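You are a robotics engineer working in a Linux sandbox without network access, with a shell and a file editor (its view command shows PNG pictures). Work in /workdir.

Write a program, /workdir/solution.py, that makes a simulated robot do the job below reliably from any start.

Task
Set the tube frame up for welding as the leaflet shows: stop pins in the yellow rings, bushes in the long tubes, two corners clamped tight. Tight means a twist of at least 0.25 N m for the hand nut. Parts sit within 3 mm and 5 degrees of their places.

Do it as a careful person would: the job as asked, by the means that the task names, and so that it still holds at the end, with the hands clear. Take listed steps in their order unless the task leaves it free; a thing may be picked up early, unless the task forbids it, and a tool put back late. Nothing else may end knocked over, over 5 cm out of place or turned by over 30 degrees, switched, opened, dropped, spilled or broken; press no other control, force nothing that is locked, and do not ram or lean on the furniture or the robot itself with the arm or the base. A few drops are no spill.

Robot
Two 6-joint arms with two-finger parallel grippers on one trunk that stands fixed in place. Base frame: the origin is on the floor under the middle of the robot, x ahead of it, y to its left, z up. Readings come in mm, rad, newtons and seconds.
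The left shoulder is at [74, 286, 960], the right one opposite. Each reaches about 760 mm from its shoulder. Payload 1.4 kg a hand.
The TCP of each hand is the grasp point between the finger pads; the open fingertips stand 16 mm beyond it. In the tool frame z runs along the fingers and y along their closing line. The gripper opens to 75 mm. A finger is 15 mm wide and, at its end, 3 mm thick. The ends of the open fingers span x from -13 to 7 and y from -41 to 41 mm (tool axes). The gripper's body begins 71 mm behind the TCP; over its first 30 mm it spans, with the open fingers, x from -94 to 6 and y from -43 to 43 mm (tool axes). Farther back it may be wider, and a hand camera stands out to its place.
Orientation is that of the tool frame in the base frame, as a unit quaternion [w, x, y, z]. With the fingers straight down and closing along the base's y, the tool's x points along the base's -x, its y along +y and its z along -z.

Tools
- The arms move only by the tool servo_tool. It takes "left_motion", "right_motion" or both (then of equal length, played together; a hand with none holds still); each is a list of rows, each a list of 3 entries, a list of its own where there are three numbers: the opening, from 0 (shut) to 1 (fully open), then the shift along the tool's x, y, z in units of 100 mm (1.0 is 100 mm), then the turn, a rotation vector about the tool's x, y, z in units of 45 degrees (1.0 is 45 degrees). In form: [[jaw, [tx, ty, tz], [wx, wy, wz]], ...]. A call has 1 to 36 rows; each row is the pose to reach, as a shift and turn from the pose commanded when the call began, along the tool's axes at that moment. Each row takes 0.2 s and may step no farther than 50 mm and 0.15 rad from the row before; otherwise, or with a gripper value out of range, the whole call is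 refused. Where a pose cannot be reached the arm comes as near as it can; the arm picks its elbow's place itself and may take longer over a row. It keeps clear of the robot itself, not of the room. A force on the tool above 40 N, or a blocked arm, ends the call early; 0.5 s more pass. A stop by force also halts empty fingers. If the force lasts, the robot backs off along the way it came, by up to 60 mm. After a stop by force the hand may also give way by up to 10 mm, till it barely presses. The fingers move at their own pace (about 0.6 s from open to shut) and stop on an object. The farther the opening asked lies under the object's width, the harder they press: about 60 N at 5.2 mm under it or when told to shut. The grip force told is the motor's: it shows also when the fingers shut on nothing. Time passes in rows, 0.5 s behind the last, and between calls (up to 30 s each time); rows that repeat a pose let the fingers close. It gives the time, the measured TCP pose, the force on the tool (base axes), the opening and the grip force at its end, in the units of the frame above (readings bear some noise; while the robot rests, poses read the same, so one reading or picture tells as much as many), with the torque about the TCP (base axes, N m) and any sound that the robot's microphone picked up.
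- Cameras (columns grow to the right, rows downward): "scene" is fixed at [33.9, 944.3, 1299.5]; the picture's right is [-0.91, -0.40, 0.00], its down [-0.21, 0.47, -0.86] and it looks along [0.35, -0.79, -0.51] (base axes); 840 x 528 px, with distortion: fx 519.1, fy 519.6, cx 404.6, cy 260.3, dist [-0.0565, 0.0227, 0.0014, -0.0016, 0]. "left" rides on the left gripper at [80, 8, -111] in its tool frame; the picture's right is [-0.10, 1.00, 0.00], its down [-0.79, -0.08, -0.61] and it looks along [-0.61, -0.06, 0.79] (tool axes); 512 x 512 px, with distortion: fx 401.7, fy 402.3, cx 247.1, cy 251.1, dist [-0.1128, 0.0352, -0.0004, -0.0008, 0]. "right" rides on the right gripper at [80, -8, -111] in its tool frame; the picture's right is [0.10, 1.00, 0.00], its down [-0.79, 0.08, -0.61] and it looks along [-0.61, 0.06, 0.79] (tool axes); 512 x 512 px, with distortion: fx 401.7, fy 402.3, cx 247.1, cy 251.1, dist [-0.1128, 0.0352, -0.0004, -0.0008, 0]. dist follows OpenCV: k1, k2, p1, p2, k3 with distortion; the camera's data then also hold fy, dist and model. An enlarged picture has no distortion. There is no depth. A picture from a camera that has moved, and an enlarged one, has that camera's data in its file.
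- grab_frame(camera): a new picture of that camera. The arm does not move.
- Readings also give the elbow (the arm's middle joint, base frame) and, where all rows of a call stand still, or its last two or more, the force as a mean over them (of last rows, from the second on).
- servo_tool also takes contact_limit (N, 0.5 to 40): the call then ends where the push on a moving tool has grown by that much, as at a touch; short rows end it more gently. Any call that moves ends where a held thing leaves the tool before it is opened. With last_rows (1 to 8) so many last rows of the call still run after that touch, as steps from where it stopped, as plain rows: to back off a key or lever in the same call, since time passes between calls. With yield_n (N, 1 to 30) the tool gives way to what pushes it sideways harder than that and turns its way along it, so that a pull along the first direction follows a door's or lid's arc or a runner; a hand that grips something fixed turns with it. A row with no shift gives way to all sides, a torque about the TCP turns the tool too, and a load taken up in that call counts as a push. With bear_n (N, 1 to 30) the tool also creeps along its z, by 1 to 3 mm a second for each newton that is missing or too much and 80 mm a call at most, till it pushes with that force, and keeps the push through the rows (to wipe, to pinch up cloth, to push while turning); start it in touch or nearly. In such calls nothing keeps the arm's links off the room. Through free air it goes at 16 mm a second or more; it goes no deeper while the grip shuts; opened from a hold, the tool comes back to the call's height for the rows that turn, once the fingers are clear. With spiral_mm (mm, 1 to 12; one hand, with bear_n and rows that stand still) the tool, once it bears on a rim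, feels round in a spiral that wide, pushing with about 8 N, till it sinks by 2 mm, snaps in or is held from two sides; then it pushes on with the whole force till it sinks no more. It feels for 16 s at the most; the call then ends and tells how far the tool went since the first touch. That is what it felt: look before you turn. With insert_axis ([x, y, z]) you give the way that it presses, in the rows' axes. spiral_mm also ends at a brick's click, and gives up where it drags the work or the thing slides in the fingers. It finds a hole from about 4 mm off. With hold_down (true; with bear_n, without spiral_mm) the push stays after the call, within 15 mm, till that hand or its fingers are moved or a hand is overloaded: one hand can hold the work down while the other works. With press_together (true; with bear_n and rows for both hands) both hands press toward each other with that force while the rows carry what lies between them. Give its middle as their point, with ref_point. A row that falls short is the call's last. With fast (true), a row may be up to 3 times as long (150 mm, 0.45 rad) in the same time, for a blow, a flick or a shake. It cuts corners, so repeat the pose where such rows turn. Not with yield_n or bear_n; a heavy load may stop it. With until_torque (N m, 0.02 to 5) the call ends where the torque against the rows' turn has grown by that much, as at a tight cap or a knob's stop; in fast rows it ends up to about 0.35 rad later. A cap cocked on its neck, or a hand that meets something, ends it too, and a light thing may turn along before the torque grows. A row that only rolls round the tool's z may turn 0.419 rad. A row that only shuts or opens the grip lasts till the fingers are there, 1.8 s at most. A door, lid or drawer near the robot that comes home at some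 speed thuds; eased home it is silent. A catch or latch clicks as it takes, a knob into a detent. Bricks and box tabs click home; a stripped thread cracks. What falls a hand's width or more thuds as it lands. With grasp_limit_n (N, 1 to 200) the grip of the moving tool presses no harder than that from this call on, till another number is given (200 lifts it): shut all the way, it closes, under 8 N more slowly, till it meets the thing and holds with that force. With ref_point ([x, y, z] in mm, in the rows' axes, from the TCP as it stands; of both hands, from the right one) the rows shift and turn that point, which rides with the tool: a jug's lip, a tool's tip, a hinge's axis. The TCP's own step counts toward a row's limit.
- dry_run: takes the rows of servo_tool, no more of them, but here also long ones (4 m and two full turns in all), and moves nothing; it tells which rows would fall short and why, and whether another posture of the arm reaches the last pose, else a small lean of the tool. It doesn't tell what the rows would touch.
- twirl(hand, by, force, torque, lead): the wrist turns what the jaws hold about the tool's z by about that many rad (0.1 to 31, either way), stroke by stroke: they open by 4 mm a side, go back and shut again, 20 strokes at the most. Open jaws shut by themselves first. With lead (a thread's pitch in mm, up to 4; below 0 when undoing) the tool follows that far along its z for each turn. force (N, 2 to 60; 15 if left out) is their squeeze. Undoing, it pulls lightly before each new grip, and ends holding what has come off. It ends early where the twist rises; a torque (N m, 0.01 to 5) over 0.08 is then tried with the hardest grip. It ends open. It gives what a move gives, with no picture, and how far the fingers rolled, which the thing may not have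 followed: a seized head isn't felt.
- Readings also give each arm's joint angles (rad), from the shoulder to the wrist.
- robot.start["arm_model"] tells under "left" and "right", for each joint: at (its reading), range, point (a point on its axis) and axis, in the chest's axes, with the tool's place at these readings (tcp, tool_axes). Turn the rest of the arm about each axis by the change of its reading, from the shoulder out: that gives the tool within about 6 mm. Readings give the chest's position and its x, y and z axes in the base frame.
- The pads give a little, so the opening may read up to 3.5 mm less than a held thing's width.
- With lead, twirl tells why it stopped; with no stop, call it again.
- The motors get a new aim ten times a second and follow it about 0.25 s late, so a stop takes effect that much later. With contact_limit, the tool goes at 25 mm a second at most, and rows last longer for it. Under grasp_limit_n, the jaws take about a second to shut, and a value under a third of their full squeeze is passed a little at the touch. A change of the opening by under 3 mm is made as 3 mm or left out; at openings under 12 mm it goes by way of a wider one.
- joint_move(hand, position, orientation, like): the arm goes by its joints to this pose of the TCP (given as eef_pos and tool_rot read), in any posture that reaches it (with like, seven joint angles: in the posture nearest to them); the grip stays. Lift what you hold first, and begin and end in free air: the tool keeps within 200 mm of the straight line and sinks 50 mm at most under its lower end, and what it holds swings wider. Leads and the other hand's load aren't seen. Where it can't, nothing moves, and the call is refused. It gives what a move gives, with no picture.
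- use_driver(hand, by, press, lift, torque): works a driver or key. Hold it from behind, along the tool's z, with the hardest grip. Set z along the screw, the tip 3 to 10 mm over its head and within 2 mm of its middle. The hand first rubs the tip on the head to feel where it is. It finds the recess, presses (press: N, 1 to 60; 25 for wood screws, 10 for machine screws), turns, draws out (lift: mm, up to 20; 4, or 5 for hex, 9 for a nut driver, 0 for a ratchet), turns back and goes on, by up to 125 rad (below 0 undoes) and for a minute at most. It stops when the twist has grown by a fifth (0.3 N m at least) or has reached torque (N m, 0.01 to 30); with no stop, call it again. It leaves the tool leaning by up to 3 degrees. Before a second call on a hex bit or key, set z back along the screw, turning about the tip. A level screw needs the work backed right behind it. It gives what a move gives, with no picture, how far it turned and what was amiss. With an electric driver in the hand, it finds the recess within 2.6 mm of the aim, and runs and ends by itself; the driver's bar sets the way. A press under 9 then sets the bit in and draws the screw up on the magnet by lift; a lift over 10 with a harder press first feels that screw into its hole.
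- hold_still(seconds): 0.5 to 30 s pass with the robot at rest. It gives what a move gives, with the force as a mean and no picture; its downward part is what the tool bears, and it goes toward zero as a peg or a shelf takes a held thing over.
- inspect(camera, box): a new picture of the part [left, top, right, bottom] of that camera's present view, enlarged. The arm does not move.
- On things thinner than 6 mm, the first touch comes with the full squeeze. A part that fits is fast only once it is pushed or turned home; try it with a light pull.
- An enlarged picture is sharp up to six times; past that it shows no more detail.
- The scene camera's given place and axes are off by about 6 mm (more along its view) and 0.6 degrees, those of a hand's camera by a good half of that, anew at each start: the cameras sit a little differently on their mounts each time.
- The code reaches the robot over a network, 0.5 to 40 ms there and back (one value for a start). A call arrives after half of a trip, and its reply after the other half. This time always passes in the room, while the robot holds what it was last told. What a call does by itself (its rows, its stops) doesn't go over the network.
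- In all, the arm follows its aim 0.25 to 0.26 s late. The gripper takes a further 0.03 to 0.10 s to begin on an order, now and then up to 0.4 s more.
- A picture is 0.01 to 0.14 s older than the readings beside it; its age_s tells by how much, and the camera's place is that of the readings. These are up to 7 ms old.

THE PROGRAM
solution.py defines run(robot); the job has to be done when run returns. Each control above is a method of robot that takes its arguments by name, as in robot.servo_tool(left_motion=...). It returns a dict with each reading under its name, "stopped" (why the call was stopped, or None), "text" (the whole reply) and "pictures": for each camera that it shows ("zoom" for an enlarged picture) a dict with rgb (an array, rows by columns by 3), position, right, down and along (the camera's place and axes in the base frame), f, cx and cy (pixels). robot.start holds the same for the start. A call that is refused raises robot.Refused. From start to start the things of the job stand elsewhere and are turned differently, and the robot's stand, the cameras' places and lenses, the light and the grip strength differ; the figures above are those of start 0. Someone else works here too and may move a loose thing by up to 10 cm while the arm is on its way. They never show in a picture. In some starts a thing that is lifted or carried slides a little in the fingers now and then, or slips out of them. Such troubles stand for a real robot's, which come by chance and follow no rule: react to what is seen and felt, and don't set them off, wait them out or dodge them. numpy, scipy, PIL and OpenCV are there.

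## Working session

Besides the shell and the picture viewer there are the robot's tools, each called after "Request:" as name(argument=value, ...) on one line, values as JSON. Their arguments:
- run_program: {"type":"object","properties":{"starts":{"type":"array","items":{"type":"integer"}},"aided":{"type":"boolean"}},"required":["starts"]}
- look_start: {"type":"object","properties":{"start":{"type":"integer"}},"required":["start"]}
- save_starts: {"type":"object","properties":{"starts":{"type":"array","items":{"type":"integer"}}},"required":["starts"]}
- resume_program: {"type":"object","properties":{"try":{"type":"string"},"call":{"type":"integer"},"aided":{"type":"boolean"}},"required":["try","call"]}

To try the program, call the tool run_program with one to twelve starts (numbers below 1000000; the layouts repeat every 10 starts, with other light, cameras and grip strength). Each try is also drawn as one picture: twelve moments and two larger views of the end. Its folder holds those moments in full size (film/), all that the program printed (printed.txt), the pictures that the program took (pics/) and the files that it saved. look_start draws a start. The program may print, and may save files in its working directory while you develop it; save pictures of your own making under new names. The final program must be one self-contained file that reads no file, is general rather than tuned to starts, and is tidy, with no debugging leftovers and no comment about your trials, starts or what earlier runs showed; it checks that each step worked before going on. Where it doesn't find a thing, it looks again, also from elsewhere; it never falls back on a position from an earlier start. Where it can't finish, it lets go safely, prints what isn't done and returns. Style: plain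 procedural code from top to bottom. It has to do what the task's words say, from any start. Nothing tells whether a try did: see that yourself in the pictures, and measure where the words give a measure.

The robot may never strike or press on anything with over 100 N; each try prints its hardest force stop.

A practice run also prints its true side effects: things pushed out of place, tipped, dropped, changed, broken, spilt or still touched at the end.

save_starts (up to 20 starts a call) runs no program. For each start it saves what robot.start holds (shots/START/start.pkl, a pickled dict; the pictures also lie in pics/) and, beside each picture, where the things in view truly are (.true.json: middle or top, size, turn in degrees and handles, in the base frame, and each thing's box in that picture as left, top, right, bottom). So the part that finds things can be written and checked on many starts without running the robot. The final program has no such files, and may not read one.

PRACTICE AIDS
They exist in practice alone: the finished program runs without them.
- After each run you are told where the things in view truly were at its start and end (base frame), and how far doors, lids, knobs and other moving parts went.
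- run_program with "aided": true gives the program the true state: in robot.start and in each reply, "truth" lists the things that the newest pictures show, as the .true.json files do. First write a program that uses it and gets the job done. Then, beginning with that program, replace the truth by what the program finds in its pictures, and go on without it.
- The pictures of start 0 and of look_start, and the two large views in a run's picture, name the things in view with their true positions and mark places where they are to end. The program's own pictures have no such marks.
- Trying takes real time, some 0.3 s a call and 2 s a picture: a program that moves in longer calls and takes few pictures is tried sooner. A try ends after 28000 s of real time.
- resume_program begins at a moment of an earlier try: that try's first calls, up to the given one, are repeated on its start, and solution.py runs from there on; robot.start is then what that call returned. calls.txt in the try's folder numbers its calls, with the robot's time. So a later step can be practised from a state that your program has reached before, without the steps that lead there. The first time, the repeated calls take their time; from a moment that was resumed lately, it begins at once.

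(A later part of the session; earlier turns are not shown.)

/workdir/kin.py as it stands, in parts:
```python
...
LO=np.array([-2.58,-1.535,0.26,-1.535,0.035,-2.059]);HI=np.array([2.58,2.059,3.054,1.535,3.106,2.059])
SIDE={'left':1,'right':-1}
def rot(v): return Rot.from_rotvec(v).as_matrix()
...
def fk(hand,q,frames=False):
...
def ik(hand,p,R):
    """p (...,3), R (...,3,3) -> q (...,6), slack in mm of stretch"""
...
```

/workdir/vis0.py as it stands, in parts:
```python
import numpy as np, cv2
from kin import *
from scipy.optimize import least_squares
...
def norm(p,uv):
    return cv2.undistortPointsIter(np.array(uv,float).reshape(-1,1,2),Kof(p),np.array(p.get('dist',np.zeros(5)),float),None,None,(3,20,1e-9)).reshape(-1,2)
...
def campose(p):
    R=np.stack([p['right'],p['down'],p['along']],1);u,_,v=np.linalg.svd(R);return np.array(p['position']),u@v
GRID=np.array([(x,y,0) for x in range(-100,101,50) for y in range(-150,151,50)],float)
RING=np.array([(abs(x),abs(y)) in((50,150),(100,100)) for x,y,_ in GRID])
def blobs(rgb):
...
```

```bash
cd /workdir; cat > fit1.py <<'E'
import pickle,sys
from vis0 import *
def unquat(q): return Rot.from_quat([q[1],q[2],q[3],q[0]]).as_matrix()
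def gtorque(h,q):
    p,R,pts,ax=fk(h,q,True)
    masses=[(1,.5*(pts[1]+pts[2]),1.0),(2,pts[2],.5),(2,.5*(pts[2]+pts[3]),.7),(3,pts[3],.4),(4,pts[4],.4),(5,pts[4]+R[:,2]*70,.7)]
    t=np.zeros(6)
    for j in range(6):
        for k,c,m in masses:
            if k>=j:t[j]+=np.cross(c-pts[j],[0,0,-9.81e-3*m])@ax[j]
    return t
for run in sys.argv[1:]:
    D=pickle.load(open(run+'/fit.pkl','rb'))
    C=np.array([482,100,775.]) if run[-1]=='0' else np.array([382,-185,775.])
    for h in SIDE:
        E=[d for d in D if d['h']==h]
        M=[];
        for d in E:
            p=np.array(d['r'][h+'_eef_pos']);R=unquat(d['r'][h+'_tool_rot']);c,Rc=campose(d['pic'])
            M.append(np.r_[R.T@(c-p),Rot.from_matrix(R.T@Rc).as_rotvec()])
        M=np.array(M);m=np.median(M,0);print(h,'mount',np.round(m,4).tolist(),'spread',np.abs(M-m)[:,:3].max(0))
        for d,mm in zip(E,M):
            c,Rc=campose(d['pic']);R=Rc@rot(m[3:]).T;p=c-R@m[:3];d['q']=ik(h,p,R)[0];d['t']=gtorque(h,d['q']);d['qc']=ik(h,*d['cmd'])[0];d['mv']=np.linalg.norm(mm[:3]-m[:3])
        def res(v,lst=False):
            out=[]
            for d in E:
                q=d['q']+v[:6]+v[6:12]*d['t']+v[12:18]*np.tanh((d['qc']-d['q'])/.003)+v[30:36]*np.tanh(d['t']/.15)
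                p,R=fk(h,q);c=p+R@(m[:3]+v[18:21]);Rc=R@rot(m[3:])@rot(v[21:24])
                Rp=rot(v[27:30]);c2=C+v[24:27]+Rp@d['c'];R2=Rp@d['R']
                e=Rot.from_matrix(R2@Rc.T).as_rotvec()
                out.append(np.r_[c2-c+np.cross(e,p-c),e*200])
            if lst:return np.array(out)
            return np.r_[np.ravel(out),v/np.r_[[.05]*6,[.02]*6,[.005]*6,[3]*3,[.007]*3,[15]*3,[.002,.002,.02],[.005]*6]*.3]
        s=least_squares(res,np.zeros(36),loss='soft_l1',f_scale=.5);v=s.x
        print(run,h,'off',np.degrees(v[:6]),'comp',np.degrees(v[6:12]),'\n  play',np.degrees(v[12:18]),'gplay',np.degrees(v[30:]),'\n  cam',v[18:21],np.degrees(v[21:24]),'plate',C+v[24:27],np.degrees(v[27:30]))
        r=res(v,True);print('  med',np.median(abs(r),0),'max',abs(r).max(0))
        if run==sys.argv[1]:
            for d,e in zip(E,r):print('    ',d['tag'],e,'mv %.1f'%d['mv'],np.degrees(d['qc']-d['q']),d['t'][1:5])
E
time python fit1.py runs/004_start0 runs/004_start1 runs/004_start10 runs/004_start11
```

```text
left mount [80.0217, 7.6316, -109.7105, -0.4958, -0.5473, 1.6035] spread [0.83 1.12 0.45]
runs/004_start0 left off [-0.14  0.34 -0.13  0.35 -1.34 -2.1 ] comp [-0.    0.05  0.04  0.41  0.48  0.  ] 
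  play [-0.17 -0.05  0.02  0.02 -0.04 -0.06] gplay [ 0.    0.   -0.    0.12  0.18  0.  ] 
  cam [0.72 0.99 0.86] [-0.3   0.01 -0.09] plate [476.18 101.15 767.59] [-0.05  1.03  0.09]
  med [0.11 0.28 0.15 0.14 0.16 0.12] max [0.6  0.87 0.48 0.29 0.43 0.4 ]
     a [ 0.04 -0.51 -0.17 -0.15 -0.1   0.07] mv 0.8 [ 0.19  0.61 -0.23  0.12 -0.1  -0.23] [ 9.52  4.69  0.19 -0.06]
     a [-0.06 -0.3  -0.13 -0.03 -0.13  0.05] mv 1.0 [-0.19 -0.86  0.66 -0.2   0.41  0.31] [ 8.63  4.47  0.1  -0.08]
     a [ 0.16  0.29 -0.14  0.13 -0.13 -0.01] mv 0.8 [-0.06  0.75 -0.18 -0.13 -0.34  0.5 ] [9.97 4.73 0.16 0.08]
     a [ 0.08  0.12 -0.27  0.14  0.21  0.4 ] mv 0.6 [ 0.07 -0.47  0.01  0.03  0.46  0.35] [ 7.9   4.49  0.05 -0.09]
     a [-0.05  0.1  -0.24 -0.22  0.03  0.14] mv 1.0 [-0.14  0.93 -0.77  0.39 -0.14  0.4 ] [11.42  4.59  0.04  0.05]
     a [ 0.02  0.56 -0.11  0.07  0.23  0.31] mv 0.6 [-0.02 -0.19 -0.58  0.39  0.54  0.4 ] [ 8.84  4.59  0.06 -0.07]
     b1 [ 0.6   0.87  0.4  -0.18  0.23  0.18] mv 0.7 [-0.05 -0.53 -0.15  0.06 -0.23  0.02] [ 8.88  4.58  0.05 -0.08]
     b-1 [-0.39 -0.28 -0.03 -0.22  0.15 -0.13] mv 0.5 [ 0.35  0.96 -0.72  0.1   0.33  0.42] [ 8.73  4.61  0.07 -0.07]
     a [ 0.15 -0.28  0.48 -0.22 -0.01 -0.09] mv 0.6 [ 0.06  1.19 -1.42  0.71  0.01  0.62] [10.69  4.61  0.06 -0.04]
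     a [-0.08  0.28 -0.    0.02 -0.19  0.17] mv 0.6 [-0.15 -0.53  0.07  0.05 -0.14  0.29] [7.7  5.03 0.56 0.1 ]
     a [-0.5  -0.11 -0.41  0.29  0.37 -0.4 ] mv 0.5 [ 0.13  1.01 -0.89 -0.05  0.33  0.19] [8.51 5.04 0.57 0.03]
     a [-0.18 -0.58  0.14  0.2  -0.1  -0.07] mv 0.3 [ 0.02 -0.88  1.27 -1.14  0.4   0.25] [ 5.98  4.96  0.64 -0.03]
     a [ 0.23  0.84  0.17 -0.24 -0.36  0.28] mv 0.6 [ 0.26  0.48 -0.32 -0.08 -0.25  0.26] [6.05 4.98 0.55 0.03]
     a [-0.01 -0.21  0.09  0.09 -0.43  0.08] mv 0.8 [-0.28  0.94 -0.73  0.2  -0.19  0.19] [ 9.86  4.41 -0.17  0.03]
     a [-0.   -0.1   0.12  0.2  -0.26 -0.25] mv 0.3 [-0.5  -0.67  0.26 -0.38  0.12  0.18] [ 8.32  4.88  0.39 -0.08]
     b1 [-0.17 -0.04 -0.05  0.04 -0.15 -0.22] mv 0.5 [-0.3  -1.02  0.47 -0.39 -0.23 -0.27] [ 8.36  4.87  0.39 -0.08]
     b-1 [-0.05  0.   -0.16  0.2  -0.22 -0.15] mv 0.6 [ 0.21  0.63 -0.22 -0.18  0.26  0.41] [ 8.18  4.91  0.41 -0.08]
     a [ 0.13 -0.65  0.14 -0.13  0.14  0.  ] mv 0.2 [-0.02  0.6   0.13 -0.38 -0.32  0.13] [8.38 4.9  0.4  0.04]
     a [-0.18  0.23 -0.06 -0.15 -0.27 -0.1 ] mv 0.9 [-0.28  0.24  0.46 -0.62  0.24  0.12] [ 8.69  4.52 -0.03 -0.03]
     a [ 0.09 -0.3   0.17  0.01  0.09 -0.1 ] mv 0.4 [-0.21  0.64 -0.55 -0.18 -0.16  0.48] [10.02  4.91  0.34  0.04]
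     a [ 0.13 -0.13  0.04  0.18 -0.16  0.04] mv 0.2 [-0.16 -0.41 -0.15  0.31  0.1   0.16] [ 9.05  4.88  0.36 -0.04]
     a [ 0.09  0.4  -0.15 -0.01 -0.08  0.14] mv 0.4 [ 0.08  1.08 -1.26  0.49  0.19  0.19] [ 9.48  4.76  0.19 -0.09]
     a [ 0.11 -0.05  0.    0.06  0.11  0.  ] mv 0.7 [-0.23  0.28  0.27 -0.15 -0.36  0.45] [9.49 4.69 0.12 0.04]
     b1 [-0.18  0.14  0.16 -0.05  0.09  0.1 ] mv 0.7 [-0.21 -0.94  0.08  0.05 -0.36 -0.29] [9.59 4.66 0.09 0.04]
     b-1 [ 0.01  0.39 -0.24 -0.22  0.17  0.36] mv 0.8 [ 0.3   0.64 -0.75  0.33  0.04  0.47] [9.44 4.68 0.12 0.05]
     a [-0.11 -0.01  0.48  0.08 -0.1  -0.09] mv 1.2 [ 0.24  0.72 -0.58  0.16  0.57  0.51] [ 9.99  4.65  0.08 -0.17]
     a [ 0.17  0.18  0.13  0.22  0.29 -0.06] mv 1.1 [-0.12 -1.1   0.99 -0.54 -0.37  0.53] [ 9.28  4.56  0.02 -0.  ]
     a [-0.04 -0.42 -0.19 -0.13  0.17 -0.26] mv 0.7 [ 0.07 -0.94  0.9  -0.36 -0.21  0.22] [7.59 4.43 0.1  0.02]
right mount [80.6033, -7.8677, -111.0013, -0.5336, -0.4842, 1.4172] spread [0.58 0.69 0.38]
runs/004_start0 right off [ 0.19  4.22  2.88 -7.84  0.56  3.95] comp [ 0.   -0.17 -0.39 -1.24  0.88 -0.  ] 
  play [-0.12 -0.05  0.05  0.27 -0.1  -0.01] gplay [0.   0.03 0.02 2.43 0.01 0.  ] 
  cam [-0.81  0.84  1.51] [-0.12 -0.18 -0.12] plate [494.08 106.72 748.5 ] [ 0.34  1.16 -0.03]
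  med [0.97 0.72 0.79 0.51 0.46 0.16] max [ 7.54  6.67 14.02  7.7   5.32  0.95]
     a [-0.14  1.25 -0.61  0.6  -0.26  0.02] mv 0.5 [-0.14  0.68  0.24  0.32  0.23 -0.31] [11.88  4.78  0.25 -0.01]
     a [ -7.54  -6.67 -11.45  -7.7    5.32   0.94] mv 0.4 [ 0.1   0.04 -0.61  0.85  0.65  0.24] [10.19  4.61  0.1  -0.11]
     a [-1.86 -0.66 -2.23 -0.25  0.78  0.01] mv 0.3 [-0.23  0.42 -0.19  0.03 -0.32  0.24] [11.69  4.92  0.4   0.18]
     a [ 0.97  0.05  0.09  0.45 -0.45 -0.38] mv 0.4 [ 0.03  1.26 -1.32  0.79  0.32  0.2 ] [11.42  4.69  0.15 -0.02]
     a [ 0.62 -0.09  1.   -0.67  0.08  0.32] mv 0.4 [-0.3  -1.11  0.91 -0.57 -0.12  0.34] [11.15  4.84  0.26  0.09]
     a [ 1.38 -0.25  0.18  0.15 -0.3  -0.74] mv 0.3 [-0.27 -0.73  0.07 -0.11 -0.46  0.31] [10.68  4.88  0.32  0.1 ]
     b1 [-0.47  0.99  0.29 -0.18  0.45 -0.15] mv 0.5 [-0.47 -0.77  0.44 -0.32 -0.51 -0.59] [10.69  4.88  0.32  0.1 ]
     b-1 [-0.32 -0.49 -0.3   0.17  0.26 -0.16] mv 0.4 [ 0.26  0.37  0.12 -0.16  0.27  0.2 ] [10.6   4.91  0.34  0.1 ]
     a [ 2.89 -0.1   7.88  1.91 -2.33 -0.5 ] mv 0.8 [ 0.06 -0.7   2.21 -0.89 -0.07  0.21] [12.27  5.02  0.52  0.11]
     a [-4.26 -4.67 -8.7  -3.63  3.81 -0.05] mv 0.1 [ 0.26 -0.82 -0.6   1.01 -0.03  0.39] [11.19  4.85  0.29  0.12]
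     a [-0.23  1.1  -1.04 -0.63  0.71  0.14] mv 0.2 [ 0.01 -0.73  0.48 -0.08  0.19  0.33] [8.46 4.96 0.71 0.06]
     a [ 1.23  0.95  2.8   1.48 -1.6  -0.08] mv 0.2 [-0.17  1.49 -1.66  0.81 -0.42  0.24] [11.68  5.12  0.57  0.11]
     a [-0.35  0.04  0.81  0.23 -0.48  0.25] mv 0.3 [-0.15 -0.57 -0.05 -0.01 -0.31  0.25] [8.08 5.02 0.58 0.15]
     a [ 0.95  0.7   0.59  0.22 -0.61 -0.01] mv 0.4 [ 0.37  0.69 -0.41  0.1   0.52  0.5 ] [ 8.83  4.94  0.52 -0.  ]
     a [ 1.96  1.05  5.72  1.83 -1.9  -0.1 ] mv 0.4 [ 0.37  0.6  -0.12 -0.21  0.57  0.35] [11.81  4.91  0.41 -0.02]
     b1 [-1.24 -1.4  -0.87 -0.62  0.62 -0.04] mv 0.1 [-0.21 -0.47 -0.31  0.04 -0.27 -0.06] [11.89  4.91  0.39 -0.03]
     b-1 [-0.04 -1.16 -1.73 -0.56  0.28 -0.1 ] mv 0.2 [ 0.29  0.67 -1.07  0.73  0.19  0.3 ] [11.82  4.92  0.41 -0.03]
     a [ 0.87 -0.64 -0.6  -0.35  0.21 -0.94] mv 0.3 [-0.06 -0.47 -0.35  0.33  0.57  0.49] [11.2   5.02  0.44 -0.04]
     a [ 1.64  0.95  0.76  0.62 -1.19  0.22] mv 0.1 [ 0.01 -0.57 -0.22  0.54 -0.37  0.06] [10.32  4.82  0.24 -0.01]
     a [-0.96 -0.74 -0.34 -1.67  1.1   0.03] mv 0.4 [ 0.27 -0.85  0.54 -0.37  0.53  0.21] [10.    5.07  0.57 -0.01]
     a [ 0.57 -0.31  0.02  0.09 -0.38 -0.17] mv 0.5 [ 0.29  1.01 -1.17  0.48  0.29  0.36] [11.36  4.79  0.24 -0.14]
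     a [ 2.22  0.37  0.62  0.42 -0.09 -0.52] mv 0.4 [-0.12 -0.66 -0.18  0.4  -0.18  0.32] [10.34  4.94  0.42 -0.1 ]
     a [-1.91  1.27 -0.27  0.08 -0.1   0.63] mv 0.4 [ 0.21  1.34 -1.57  1.41  0.63  0.48] [10.96  4.97  0.4  -0.15]
     b1 [-1.45 -0.61  0.1  -0.62  0.92  0.05] mv 0.3 [-0.24 -0.98  0.46 -0.21 -0.41 -0.26] [11.14  4.93  0.36 -0.16]
     b-1 [ 0.06 -0.33 -0.38 -0.06 -0.11 -0.22] mv 0.7 [ 0.53  0.25 -0.84  0.51  0.46  0.35] [11.04  4.95  0.37 -0.15]
     a [-0.53  1.91  1.39 -0.17 -0.41  0.82] mv 0.4 [ 0.13 -0.64 -0.16  0.68  0.46  0.44] [10.27  4.72  0.15 -0.19]
     a [-1.92 -0.13 -1.05 -0.09  0.3   0.07] mv 0.6 [-0.01  0.99 -1.17  0.33 -0.07  0.59] [11.18  4.72  0.16  0.11]
     a [ 0.9   4.03 14.02  3.16 -4.7   0.95] mv 0.5 [ 0.28  0.34  0.03 -0.93  0.56  0.83] [12.01  4.58  0.1   0.06]
left mount [80.9575, 8.5635, -109.8909, -0.497, -0.5475, 1.5994] spread [2.13 1.69 0.58]
runs/004_start1 left off [ 0.03  0.16  0.36  2.76 -0.49  4.  ] comp [ 0.    0.06 -0.17  0.41  0.73  0.  ] 
  play [-0.12 -0.07 -0.03 -0.04 -0.05 -0.05] gplay [0.   0.   0.   0.03 0.17 0.  ] 
  cam [ 0.11  0.25 -1.44] [-0.55 -0.27 -0.13] plate [ 373.42 -196.21  773.24] [-0.04  0.69  0.61]
  med [0.42 0.33 0.17 0.12 0.13 0.17] max [1.37 1.14 0.39 0.47 0.9  0.59]
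right mount [80.2415, -7.9323, -110.9017, -0.5323, -0.4839, 1.414] spread [0.55 0.45 0.38]
runs/004_start1 right off [-0.02  0.14  0.43 -0.73 -1.62 -1.64] comp [-0.    0.05 -0.05  0.29 -0.78 -0.  ] 
  play [-0.15 -0.03 -0.01 -0.03 -0.07 -0.05] gplay [0.   0.   0.   0.22 0.39 0.  ] 
  cam [ 1.62  0.78 -1.38] [-0.11  0.15  0.04] plate [ 378.64 -197.    769.91] [0.11 0.95 0.41]
  med [0.17 0.22 0.15 0.15 0.11 0.14] max [1.36 1.06 0.64 0.63 0.64 0.61]
left mount [81.105, 6.8754, -109.4429, -0.4975, -0.5478, 1.6013] spread [2.19 2.18 0.68]
runs/004_start10 left off [-0.01  0.62  0.1   0.17 -1.35 -1.48] comp [-0.    0.02  0.02  0.23  0.12  0.  ] 
  play [-0.13 -0.05 -0.    0.   -0.06 -0.09] gplay [0.   0.01 0.   0.21 0.21 0.  ] 
  cam [ 2.96  2.44 -1.54] [ 0.01  0.14 -0.04] plate [475.53 101.21 765.93] [-0.13  0.91  0.23]
  med [0.19 0.43 0.13 0.15 0.12 0.25] max [0.42 1.76 0.47 0.8  0.43 0.74]
right mount [80.3176, -7.5914, -110.8529, -0.5337, -0.4845, 1.4141] spread [0.51 0.49 0.59]
runs/004_start10 right off [ 0.28  2.56  2.27 -5.62  0.53  4.46] comp [-0.   -0.1  -0.31 -0.65  0.73  0.  ] 
  play [-0.11 -0.1  -0.12 -0.08 -0.03 -0.02] gplay [-0.    0.02  0.02  0.72  0.03  0.  ] 
  cam [0.18 0.01 2.17] [-0.11  0.04  0.08] plate [493.67 107.1  756.49] [0.48 0.81 0.04]
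  med [0.62 0.6  0.61 0.45 0.24 0.17] max [ 6.51  6.24 13.83  6.15  6.32  0.78]
left mount [81.4706, 7.7305, -109.9461, -0.4963, -0.5471, 1.603] spread [1.79 1.71 0.46]
runs/004_start11 left off [ 0.23  0.33 -0.48  2.09 -0.45  3.46] comp [0.   0.03 0.06 0.15 0.25 0.  ] 
  play [-0.16 -0.06 -0.01 -0.03 -0.07 -0.06] gplay [-0.    0.   -0.    0.3   0.17  0.  ] 
  cam [-0.57 -0.93  2.48] [-0.18 -0.08  0.07] plate [ 374.3  -196.03  772.49] [-0.09  0.47  0.59]
  med [0.42 0.27 0.16 0.21 0.12 0.26] max [1.23 0.88 0.61 0.44 0.31 0.82]
right mount [80.2939, -7.8013, -110.9048, -0.5345, -0.4839, 1.4162] spread [0.46 0.72 0.37]
runs/004_start11 right off [-0.04  0.47 -0.09 -0.89 -1.48 -1.64] comp [ 0.    0.03  0.07 -0.07  0.43  0.  ] 
  play [-0.15 -0.04 -0.01 -0.02 -0.05 -0.04] gplay [-0.    0.   -0.    0.24  0.2   0.  ] 
  cam [ 0.27 -1.84  2.27] [-0.02  0.    0.05] plate [ 379.49 -196.41  769.64] [0.19 0.84 0.39]
  med [0.16 0.24 0.14 0.15 0.19 0.15] max [0.67 0.88 0.46 0.49 0.66 0.41]
real	0m31.926s
user	0m32.016s
sys	0m0.056s
```

```bash
cd /workdir; cat > exp_head.py <<'E'
import time, pickle
def quat(R):
    x,y,z,w=Rot.from_matrix(R).as_quat(); return [w,x,y,z]
def unquat(q): return Rot.from_quat([q[1],q[2],q[3],q[0]]).as_matrix()
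def down(yaw,tilt=0,side=0): return rot([0,0,np.radians(yaw)])@rot([np.radians(side),0,0])@rot([0,-np.radians(tilt),0])@np.diag([-1.,1,-1])
cmd={};data=[];last={};G={}
def goq(h,q,jaw=1,hold=0,nmin=1,**kw):
    p0,R0=cmd[h];q0=ik(h,p0,R0)[0]
    for n in range(nmin,37):
        P=[(p0,R0)]+[fk(h,q0+(q-q0)*k/n) for k in range(1,n+1)]
        if all(np.linalg.norm(a[0]-b[0])<48 and Rot.from_matrix(a[1].T@b[1]).magnitude()<.145 for a,b in zip(P,P[1:])):break
    P+=[P[-1]]*hold
    rows=[[jaw,(R0.T@(p-p0)/100).tolist(),(Rot.from_matrix(R0.T@R).as_rotvec()/(np.pi/4)).tolist()] for p,R in P[1:]]
    r=G['robot'].servo_tool(**{h+'_motion':rows},**kw);cmd[h]=P[-1];last[h]=r
    if r['stopped']:print(r['text'])
    return r
def jm(h,p,R):
    last[h]=G['robot'].joint_move(hand=h,position=list(map(float,p)),orientation=quat(R));cmd[h]=(np.array(p,float),R)
def snap(h,tag):
    r=G['robot'].grab_frame(camera=h)
    data.append(dict(h=h,tag=tag,cmd=cmd[h],pic=r['pictures'][h],r=last[h]))
def qread(h): return ik(h,np.array(last[h][h+'_eef_pos']),unquat(last[h][h+'_tool_rot']))[0]
np.set_printoptions(precision=2,suppress=True,linewidth=200)
E
(cat kin.py | sed '/^if __name__/,$d'; cat exp_head.py; cat <<'E'
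def run(robot):
    G['robot']=robot
    jm('left',[230,420,990],down(30));h='right'
    A=np.array([0.79,1.03,0.63,1.28,1.59,-1.67]);B=np.array([0.94,0.74,1.25,1.07,1.81,-1.67])
    Cq=np.array([0.45,0.9,0.82,1.3,1.35,1.76]);Dq=np.array([0.6,1.12,0.48,1.47,1.45,1.98])
    jm(h,*fk(h,A))
    for name,q,n in [('B',B,1),('A',A,1),('B',B,12),('A',A,12),('C',Cq,1),('D',Dq,1)]:
        goq(h,q,nmin=n);snap(h,name+'0')
        time.sleep(.2);snap(h,name+'1')
        last[h]=robot.hold_still(seconds=.5);snap(h,name+'2')
        last[h]=robot.hold_still(seconds=2);snap(h,name+'3')
    q=np.array([0.7,0.6,1.4,0.9,1.58,0.03]);goq(h,q);log=[]
    for sg in(1,-1,1):
        for k in range(14):
            q=q+sg*np.radians(.25)*np.array([.6,1,-1,1,1,1]);goq(h,q)
            log.append(np.degrees(np.r_[q,qread(h)]))
            if k in(0,13):snap(h,'s')
    pickle.dump(data,open('data.pkl','wb'));np.save('log.npy',log)
    for j in(.6,.3,0):
        goq(h,q,jaw=j,hold=3);snap(h,'f');print(last[h]['right_width'])
E
) > solution.py
```

```text
(no output)
```

Request:
run_program(starts=[0])

```text
start 0: the program ran to its end; ended at 79 s after 99 calls; force stops 0; side effects: none; picture: runs/005_start0/film.png
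truly, at the start (base frame, mm): stop pin middle [313.0, -107.0, 760.0], turned 51.0 degrees; stop pin middle [700.0, -170.0, 760.0], turned -135.0 degrees; stop pin middle [505.0, -374.0, 760.0], turned 91.0 degrees; stop pin middle [496.0, -248.0, 760.0], turned -127.0 degrees; stop pin middle [686.0, -276.0, 760.0], turned -146.0 degrees; stop pin middle [398.0, -315.0, 760.0], turned 119.0 degrees; stop pin middle [555.0, -397.0, 752.0], turned -180.0 degrees; stop pin middle [667.0, -241.0, 752.0], turned 90.0 degrees; long tube middle [477.0, 293.0, 752.0], turned 0.0 degrees; long tube middle [587.0, 356.0, 752.0], turned 5.0 degrees; short tube middle [377.0, 566.0, 752.0], turned -14.0 degrees; short tube middle [575.0, 445.0, 752.0], turned -11.0 degrees; bronze bush middle [625.0, -454.0, 759.0], turned 106.0 degrees; clamp bar middle [490.0, -158.0, 747.0], turned -106.0 degrees; thick washer middle [740.0, -374.0, 744.0], turned -96.0 degrees; bronze bush middle [642.0, -334.0, 751.0], turned 84.0 degrees
truly, at the end (base frame, mm): stop pin middle [313.0, -107.0, 760.0], turned 51.0 degrees; stop pin middle [700.0, -170.0, 760.0], turned -135.0 degrees; stop pin middle [496.0, -248.0, 760.0], turned -127.0 degrees; stop pin middle [398.0, -315.0, 760.0], turned 119.0 degrees; long tube middle [477.0, 293.0, 752.0], turned 0.0 degrees; long tube middle [587.0, 356.0, 752.0], turned 5.0 degrees; short tube middle [377.0, 566.0, 752.0], turned -14.0 degrees; short tube middle [575.0, 445.0, 752.0], turned -11.0 degrees; clamp bar middle [490.0, -158.0, 747.0], turned -106.0 degrees; bronze bush middle [642.0, -334.0, 751.0], turned 84.0 degrees; clamp bar middle [394.0, -181.0, 747.0], turned 90.0 degrees; thick washer middle [508.0, -308.0, 744.0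], turned -33.0 degrees; hand nut middle [302.0, -163.0, 755.0], turned 102.0 degrees; hand nut middle [322.0, -300.0, 755.0], turned -89.0 degrees; leaflet middle [737.0, 95.0, 873.0], turned -87.0 degrees
45.1
23.0
0.0
```

```bash
cd /workdir; d=$(ls -d runs/* | tail -1); python vis0.py $d; python -c "
import numpy as np
np.set_printoptions(precision=2,suppress=True,linewidth=200)
L=np.load('$d/log.npy')
for l in L: print(l[6:]-L[0,6:],l[:6]-l[6:])"
```

```text
right B0 0.16 11 | 0.05 10 8.06 15.46 dc [-20.56  -7.84  -9.3 ] dR [ 0.55 -1.8  -3.49] [ 0.94  0.75  1.24  1.06  1.8  -1.68]
right B1 0.15 11 | 0.05 10 8.06 15.54 dc [-18.23  -5.42  -2.77] dR [ 1.65 -2.65 -3.51] [ 0.94  0.75  1.24  1.06  1.8  -1.68]
right B2 0.11 12 | 0.10 11 8.07 15.58 dc [-16.12  -2.26   3.7 ] dR [ 2.77 -3.37 -3.51] [ 0.94  0.76  1.25  1.07  1.8  -1.68]
right B3 0.11 12 | 0.09 11 8.05 15.54 dc [-16.2   -2.33   3.62] dR [ 2.79 -3.39 -3.53] [ 0.94  0.76  1.25  1.07  1.8  -1.68]
right A0 0.15 23 | 0.08 20 8.05 15.55 dc [-12.26   2.38  21.66] dR [ 4.44 -5.04 -3.68] [ 0.79  1.06  0.57  1.33  1.6  -1.67]
right A1 0.16 23 | 0.11 20 8.05 15.53 dc [-12.71   1.41  17.3 ] dR [ 4.03 -4.5  -3.72] [ 0.79  1.06  0.57  1.33  1.6  -1.67]
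right A2 0.19 21 | 0.09 18 8.04 15.52 dc [-15.81  -1.8    2.87] dR [ 2.07 -2.73 -3.68] [ 0.79  1.07  0.56  1.32  1.59 -1.67]
right A3 0.53 22 | 0.07 18 8.06 15.48 dc [-15.99  -1.47   3.1 ] dR [ 2.   -2.77 -3.68] [ 0.79  1.07  0.56  1.32  1.59 -1.67]
right B0 0.09 13 | 0.08 12 8.07 15.54 dc [-15.32  -2.87   3.07] dR [ 2.8  -3.25 -3.67] [ 0.93  0.75  1.25  1.07  1.8  -1.68]
right B1 0.09 13 | 0.08 12 8.06 15.54 dc [-15.05  -3.16   3.35] dR [ 2.81 -3.24 -3.69] [ 0.93  0.75  1.25  1.07  1.8  -1.68]
right B2 0.10 13 | 0.07 12 8.06 15.57 dc [-15.23  -3.16   3.33] dR [ 2.82 -3.28 -3.69] [ 0.93  0.75  1.25  1.07  1.8  -1.68]
right B3 0.10 13 | 0.08 12 8.05 15.55 dc [-15.14  -3.02   3.44] dR [ 2.79 -3.26 -3.69] [ 0.93  0.75  1.25  1.07  1.8  -1.68]
right A0 0.30 22 | 0.08 19 8.04 15.57 dc [-16.27  -0.85   3.72] dR [ 2.2  -2.76 -3.55] [ 0.79  1.    0.67  1.26  1.59 -1.67]
right A1 0.30 22 | 0.08 18 8.04 15.59 dc [-16.29  -0.84   3.56] dR [ 2.19 -2.77 -3.56] [ 0.79  1.    0.67  1.26  1.59 -1.67]
right A2 0.30 22 | 0.10 18 8.05 15.49 dc [-16.34  -0.68   3.64] dR [ 2.14 -2.77 -3.55] [ 0.79  1.    0.67  1.26  1.59 -1.67]
right A3 0.32 22 | 0.09 19 8.06 15.59 dc [-16.23  -0.65   3.58] dR [ 2.15 -2.75 -3.55] [ 0.79  1.    0.67  1.26  1.59 -1.67]
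right C0 0.10 14 | 0.07 12 8.06 15.52 dc [-0.81  4.64  1.43] dR [ 0.07 -2.47 -3.47] [0.45 0.91 0.82 1.29 1.36 1.75]
right C1 0.12 14 | 0.07 13 8.06 15.47 dc [-0.64  5.35  1.44] dR [-0.04 -2.47 -3.45] [0.45 0.91 0.82 1.29 1.36 1.75]
right C2 0.13 13 | 0.07 13 8.07 15.43 dc [-1.13  4.74  1.37] dR [ 0.07 -2.51 -3.48] [0.45 0.91 0.83 1.29 1.36 1.75]
right C3 0.14 13 | 0.06 13 8.06 15.40 dc [-1.56  5.05  1.2 ] dR [ 0.01 -2.6  -3.48] [0.45 0.91 0.83 1.29 1.36 1.75]
right D0 0.09 17 | 0.07 16 8.06 15.58 dc [ 1.21  6.22 19.84] dR [ 2.31 -5.26 -3.56] [0.6  1.11 0.51 1.47 1.45 1.97]
right D1 0.10 17 | 0.08 15 8.07 15.46 dc [ 1.19  5.04 13.82] dR [ 1.77 -4.54 -3.68] [0.6  1.11 0.51 1.47 1.45 1.97]
right D2 0.11 17 | 0.09 15 8.08 15.48 dc [-2.11  3.08  0.56] dR [ 0.3  -2.73 -3.67] [0.6  1.11 0.51 1.46 1.44 1.97]
right D3 0.11 17 | 0.09 16 8.08 15.58 dc [-1.93  2.75  0.65] dR [ 0.36 -2.68 -3.67] [0.6  1.11 0.51 1.46 1.44 1.97]
right s 0.16 22 | 0.11 15 8.01 15.53 dc [-10.39  11.36  -3.44] dR [ 1.68 -3.14 -4.  ] [0.7  0.61 1.4  0.9  1.58 0.04]
right s 0.22 23 | 0.10 16 8.05 15.51 dc [-10.48  11.64  -3.98] dR [ 1.79 -3.3  -3.95] [0.73 0.65 1.35 0.95 1.63 0.08]
right s 0.18 23 | 0.11 16 8.05 15.51 dc [-10.48  11.48  -4.12] dR [ 1.83 -3.31 -3.93] [0.73 0.65 1.35 0.96 1.63 0.08]
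right s 0.22 23 | 0.13 17 8.03 15.53 dc [-11.6   12.53  -3.14] dR [ 1.65 -3.2  -3.73] [0.7  0.62 1.39 0.9  1.59 0.04]
right s 0.22 23 | 0.13 17 8.02 15.51 dc [-11.59  12.63  -3.01] dR [ 1.61 -3.19 -3.74] [0.7  0.62 1.4  0.9  1.59 0.04]
right s 0.21 24 | 0.12 17 8.03 15.54 dc [-10.13  11.36  -3.84] dR [ 1.78 -3.25 -3.91] [0.73 0.65 1.35 0.96 1.63 0.08]
[0. 0. 0. 0. 0. 0.] [ 0.28 -0.6   0.09  0.06  0.41 -0.03]
[ 0.3  -0.04  0.09 -0.04  0.41  0.1 ] [ 0.14 -0.31 -0.25  0.35  0.25  0.11]
[ 0.48  0.05 -0.15  0.6   0.74  0.14] [ 0.11 -0.16 -0.26 -0.04  0.17  0.32]
[ 0.48 -0.01 -0.1   0.61  0.74  0.15] [ 0.25  0.15 -0.56  0.2   0.42  0.57]
[ 0.73  0.01 -0.59  1.07  1.09  0.72] [ 0.16  0.39 -0.32 -0.01  0.32  0.25]
[ 0.72  0.03 -0.62  1.08  1.09  0.71] [ 0.32  0.62 -0.54  0.23  0.57  0.51]
[ 0.81  0.24 -0.97  1.56  1.37  1.03] [ 0.38  0.66 -0.45 -0.    0.54  0.44]
[ 0.98  0.27 -0.92  1.44  1.57  1.32] [ 0.35  0.88 -0.74  0.37  0.59  0.39]
[ 1.21  0.64 -1.35  1.89  1.96  1.63] [ 0.27  0.76 -0.56  0.18  0.45  0.33]
[ 1.3   0.97 -1.73  2.3   1.96  1.73] [ 0.33  0.68 -0.43  0.01  0.7   0.49]
[ 1.4   1.3  -1.99  2.69  2.44  2.08] [ 0.38  0.6  -0.42 -0.13  0.47  0.38]
[ 1.41  1.37 -2.15  2.72  2.33  1.96] [ 0.52  0.78 -0.51  0.09  0.83  0.76]
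[ 1.89  1.52 -2.22  2.74  3.17  2.72] [ 0.19  0.88 -0.69  0.33  0.24  0.25]
[ 1.94  1.74 -2.42  2.97  3.18  2.66] [ 0.3   0.91 -0.74  0.34  0.47  0.55]
[ 1.95  1.85 -2.63  3.07  3.19  2.68] [ 0.13  0.55 -0.28 -0.01  0.22  0.29]
[ 1.85  1.73 -2.46  2.86  3.12  2.68] [ 0.09  0.42 -0.2  -0.05  0.04  0.03]
[ 1.79  1.73 -2.47  2.86  3.11  2.63] [-0.01  0.16  0.05 -0.3  -0.2  -0.16]
[ 1.69  1.79 -2.57  2.86  2.71  2.31] [-0.06 -0.15  0.4  -0.55 -0.05 -0.1 ]
[ 1.62  1.67 -1.93  2.04  2.58  2.36] [-0.14 -0.28  0.02  0.02 -0.17 -0.39]
[ 1.6   1.64 -1.58  1.77  2.38  1.88] [-0.27 -0.5  -0.08  0.04 -0.22 -0.16]
[ 1.45  1.77 -1.77  1.99  2.43  1.88] [-0.27 -0.88  0.36 -0.43 -0.52 -0.42]
[ 1.25  1.06 -0.75  1.23  1.92  1.46] [-0.21 -0.42 -0.42  0.09 -0.26 -0.24]
[ 1.17  1.   -0.69  0.86  1.93  1.38] [-0.29 -0.61 -0.23  0.2  -0.52 -0.41]
[ 1.03  1.01 -0.71  0.87  1.61  0.86] [-0.29 -0.87  0.05 -0.06 -0.45 -0.15]
[ 0.91  0.56 -0.36  0.34  1.23  0.88] [-0.33 -0.66 -0.05  0.22 -0.33 -0.42]
[ 0.74  0.69 -0.51  0.42  1.02  0.52] [-0.3  -1.04  0.35 -0.11 -0.37 -0.3 ]
[0.51 0.03 0.   0.02 0.58 0.41] [-0.23 -0.63  0.08  0.04 -0.17 -0.44]
[ 0.36  0.06 -0.09  0.04  0.44  0.27] [-0.23 -0.91  0.43 -0.23 -0.28 -0.56]
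[ 0.36  0.06 -0.09  0.04  0.44  0.27] [-0.08 -0.66  0.18  0.02 -0.03 -0.31]
[ 0.47  0.11 -0.16  0.1   0.56  0.26] [-0.04 -0.47 -0.    0.21  0.1  -0.05]
[ 0.46  0.02 -0.02  0.43  0.54  0.29] [ 0.12 -0.12 -0.39  0.13  0.37  0.17]
[ 0.59  0.1  -0.18  0.68  1.03  0.74] [ 0.14  0.05 -0.48  0.13  0.13 -0.02]
[ 0.69  0.13 -0.45  0.95  1.14  0.68] [ 0.19  0.26 -0.47  0.11  0.26  0.29]
[ 0.85  0.04 -0.57  1.11  1.31  0.71] [ 0.18  0.6  -0.59  0.2   0.34  0.51]
[ 0.87  0.49 -1.54  1.82  1.53  1.07] [ 0.31  0.4   0.13 -0.26  0.38  0.39]
[ 0.98  0.49 -1.49  1.78  1.55  1.18] [ 0.35  0.66 -0.17  0.04  0.61  0.54]
[ 1.27  0.62 -1.45  1.99  2.23  1.66] [ 0.22  0.78 -0.46  0.07  0.18  0.31]
[ 1.35  0.76 -1.52  2.03  2.2   1.75] [ 0.28  0.88 -0.64  0.28  0.46  0.47]
[ 1.51  1.15 -1.82  2.25  2.39  2.26] [ 0.28  0.74 -0.59  0.31  0.51  0.21]
[ 1.79  1.63 -2.39  2.83  2.97  2.28] [ 0.14  0.52 -0.28 -0.02  0.19  0.44]
[ 1.81  1.63 -2.38  2.83  2.97  2.3 ] [ 0.27  0.77 -0.53  0.23  0.44  0.67]
[ 1.9   1.9  -2.69  3.25  2.98  2.65] [ 0.34  0.75 -0.47  0.06  0.68  0.57]
```

```bash
cd /workdir; cat >> exp_head.py <<'E'
def play(h,qs,jaw=1,**kw):
    p0,R0=cmd[h];P=[fk(h,q) for q in qs]
    rows=[[jaw,(R0.T@(p-p0)/100).tolist(),(Rot.from_matrix(R0.T@R).as_rotvec()/(np.pi/4)).tolist()] for p,R in P]
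    r=G['robot'].servo_tool(**{h+'_motion':rows},**kw);cmd[h]=P[-1];last[h]=r
    if r['stopped']:print(r['text'])
    return r
def ease(h,q,jaw=1,nmin=4):
    q0=ik(h,*cmd[h])[0]
    for n in range(nmin,36):
        s=np.linspace(0,1,n+1);s=s*s*(3-2*s);qs=[q0+(q-q0)*k for k in s];P=[fk(h,a) for a in qs]
        if all(np.linalg.norm(a[0]-b[0])<49 and Rot.from_matrix(a[1].T@b[1]).magnitude()<.148 for a,b in zip(P,P[1:])) and abs(np.diff(qs,axis=0)).max()<.17:break
    else:
        ease(h,(q+q0)/2,jaw);return ease(h,q,jaw)
    return play(h,qs[1:]+[q],jaw)
E
(cat kin.py | sed '/^if __name__/,$d'; cat exp_head.py; cat <<'E'
from vis0 import *
def run(robot):
    G['robot']=robot;rng=np.random.default_rng(1)
    def polar(h,az,r,z,tilt):
        a=np.radians(az);return np.array([60+r*np.cos(a),300*SIDE[h]+r*np.sin(a),z]),down(az,tilt)
    for h in SIDE: jm(h,*polar(h,20*SIDE[h],260,1000,0))
    for h in SIDE:
        s=SIDE[h]
        for az,r,z,t in [(45,280,1010,3),(0,280,1010,3),(-45,280,1010,3),(-45,380,1060,28),(-15,380,1060,28),(15,380,1060,28),(45,380,1060,28)]:
            q,sl=ik(h,*polar(h,az*s,r,z,t));assert sl>0 and (q>LO).all() and (q<HI).all()
            ease(h,q);snap(h,'survey')
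        ease(h,ik(h,*polar(h,20*SIDE[h],260,1000,0))[0])
    # rough plate
    P=[]
    for d in data:
        B=blobs(d['pic']['rgb']);B=B[B[:,3]>0]
        if len(B):
            c,R=campose(d['pic']);n=norm(d['pic'],B[:,:2]);w=np.c_[n,np.ones(len(n))]@R.T;P.append((c+w*(770-c[2])/w[:,2:])[:,:2])
    RG=GRID[RING,:2];best=max((sum(np.maximum(0,1-(np.linalg.norm(Q[:,None]-(p-r+RG),axis=2).min(1)/40)**2).sum() for Q in P),tuple(p-r)) for p in np.vstack(P) for r in RG)
    C=np.array(best[1]);print('plate',best)
    for h in SIDE:
        qs=[]
        while len(qs)<12:
            p=np.r_[C+rng.uniform(-1,1,2)*[100,150]-[30,0],rng.uniform(885,930)]
            R=down(rng.uniform(-180,180),rng.uniform(-15,35),rng.uniform(-12,12))
            q,sl=ik(h,p,R)
            if sl>5 and (q>LO+.05).all() and (q<HI-.05).all():
                c=p+R@[80,0,-111];d=R@[-.4,0,.9];hit=c+d*(775-c[2])/d[2]
                if (abs(hit[:2]-C)<[80,130]).all():qs.append(q)
        qs.sort(key=lambda q:q[5])
        for q in qs: ease(h,q);snap(h,'cal')
        if h=='right':
            q=qs[6];ease(h,q);d=np.radians([.3,.8,-.7,.4,.4,.45]);mode=int(robot.start['pictures']['scene']['f']*10)%3
            for k in range(10):
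                t=q+rng.normal(0,1,6)*.003
                if mode==0: play(h,[t-3*d,t-3*d,t-2*d,t-d,t,t])
                if mode==1: play(h,[t-4*d,t-4*d,t-2*d,t,t])
                if mode==2: play(h,[t+d*a for a in(2.5,-2.3,2.1,-1.8,1.5,-1.2,.9,-.6,.3,0)])
                snap(h,'rep%d'%mode)
        ease(h,ik(h,*polar(h,20*SIDE[h],260,1000,0))[0])
    for d in data: d['pic']['rgb']=cv2.imencode('.png',d['pic']['rgb'])[1]
    pickle.dump((C,data),open('data.pkl','wb'))
E
) > solution.py; sed -i 's/^from vis0 import \*$//' solution.py; python - <<'E'
s=open('/workdir/solution.py').read();v=open('/workdir/vis0.py').read().split("if __name__")[0].replace('from kin import *','')
open('/workdir/solution.py','w').write(s.replace('def run(robot)',v+'\ndef run(robot)'))
E
rm runs/004*/data.pkl
```

```text
(no output)
```

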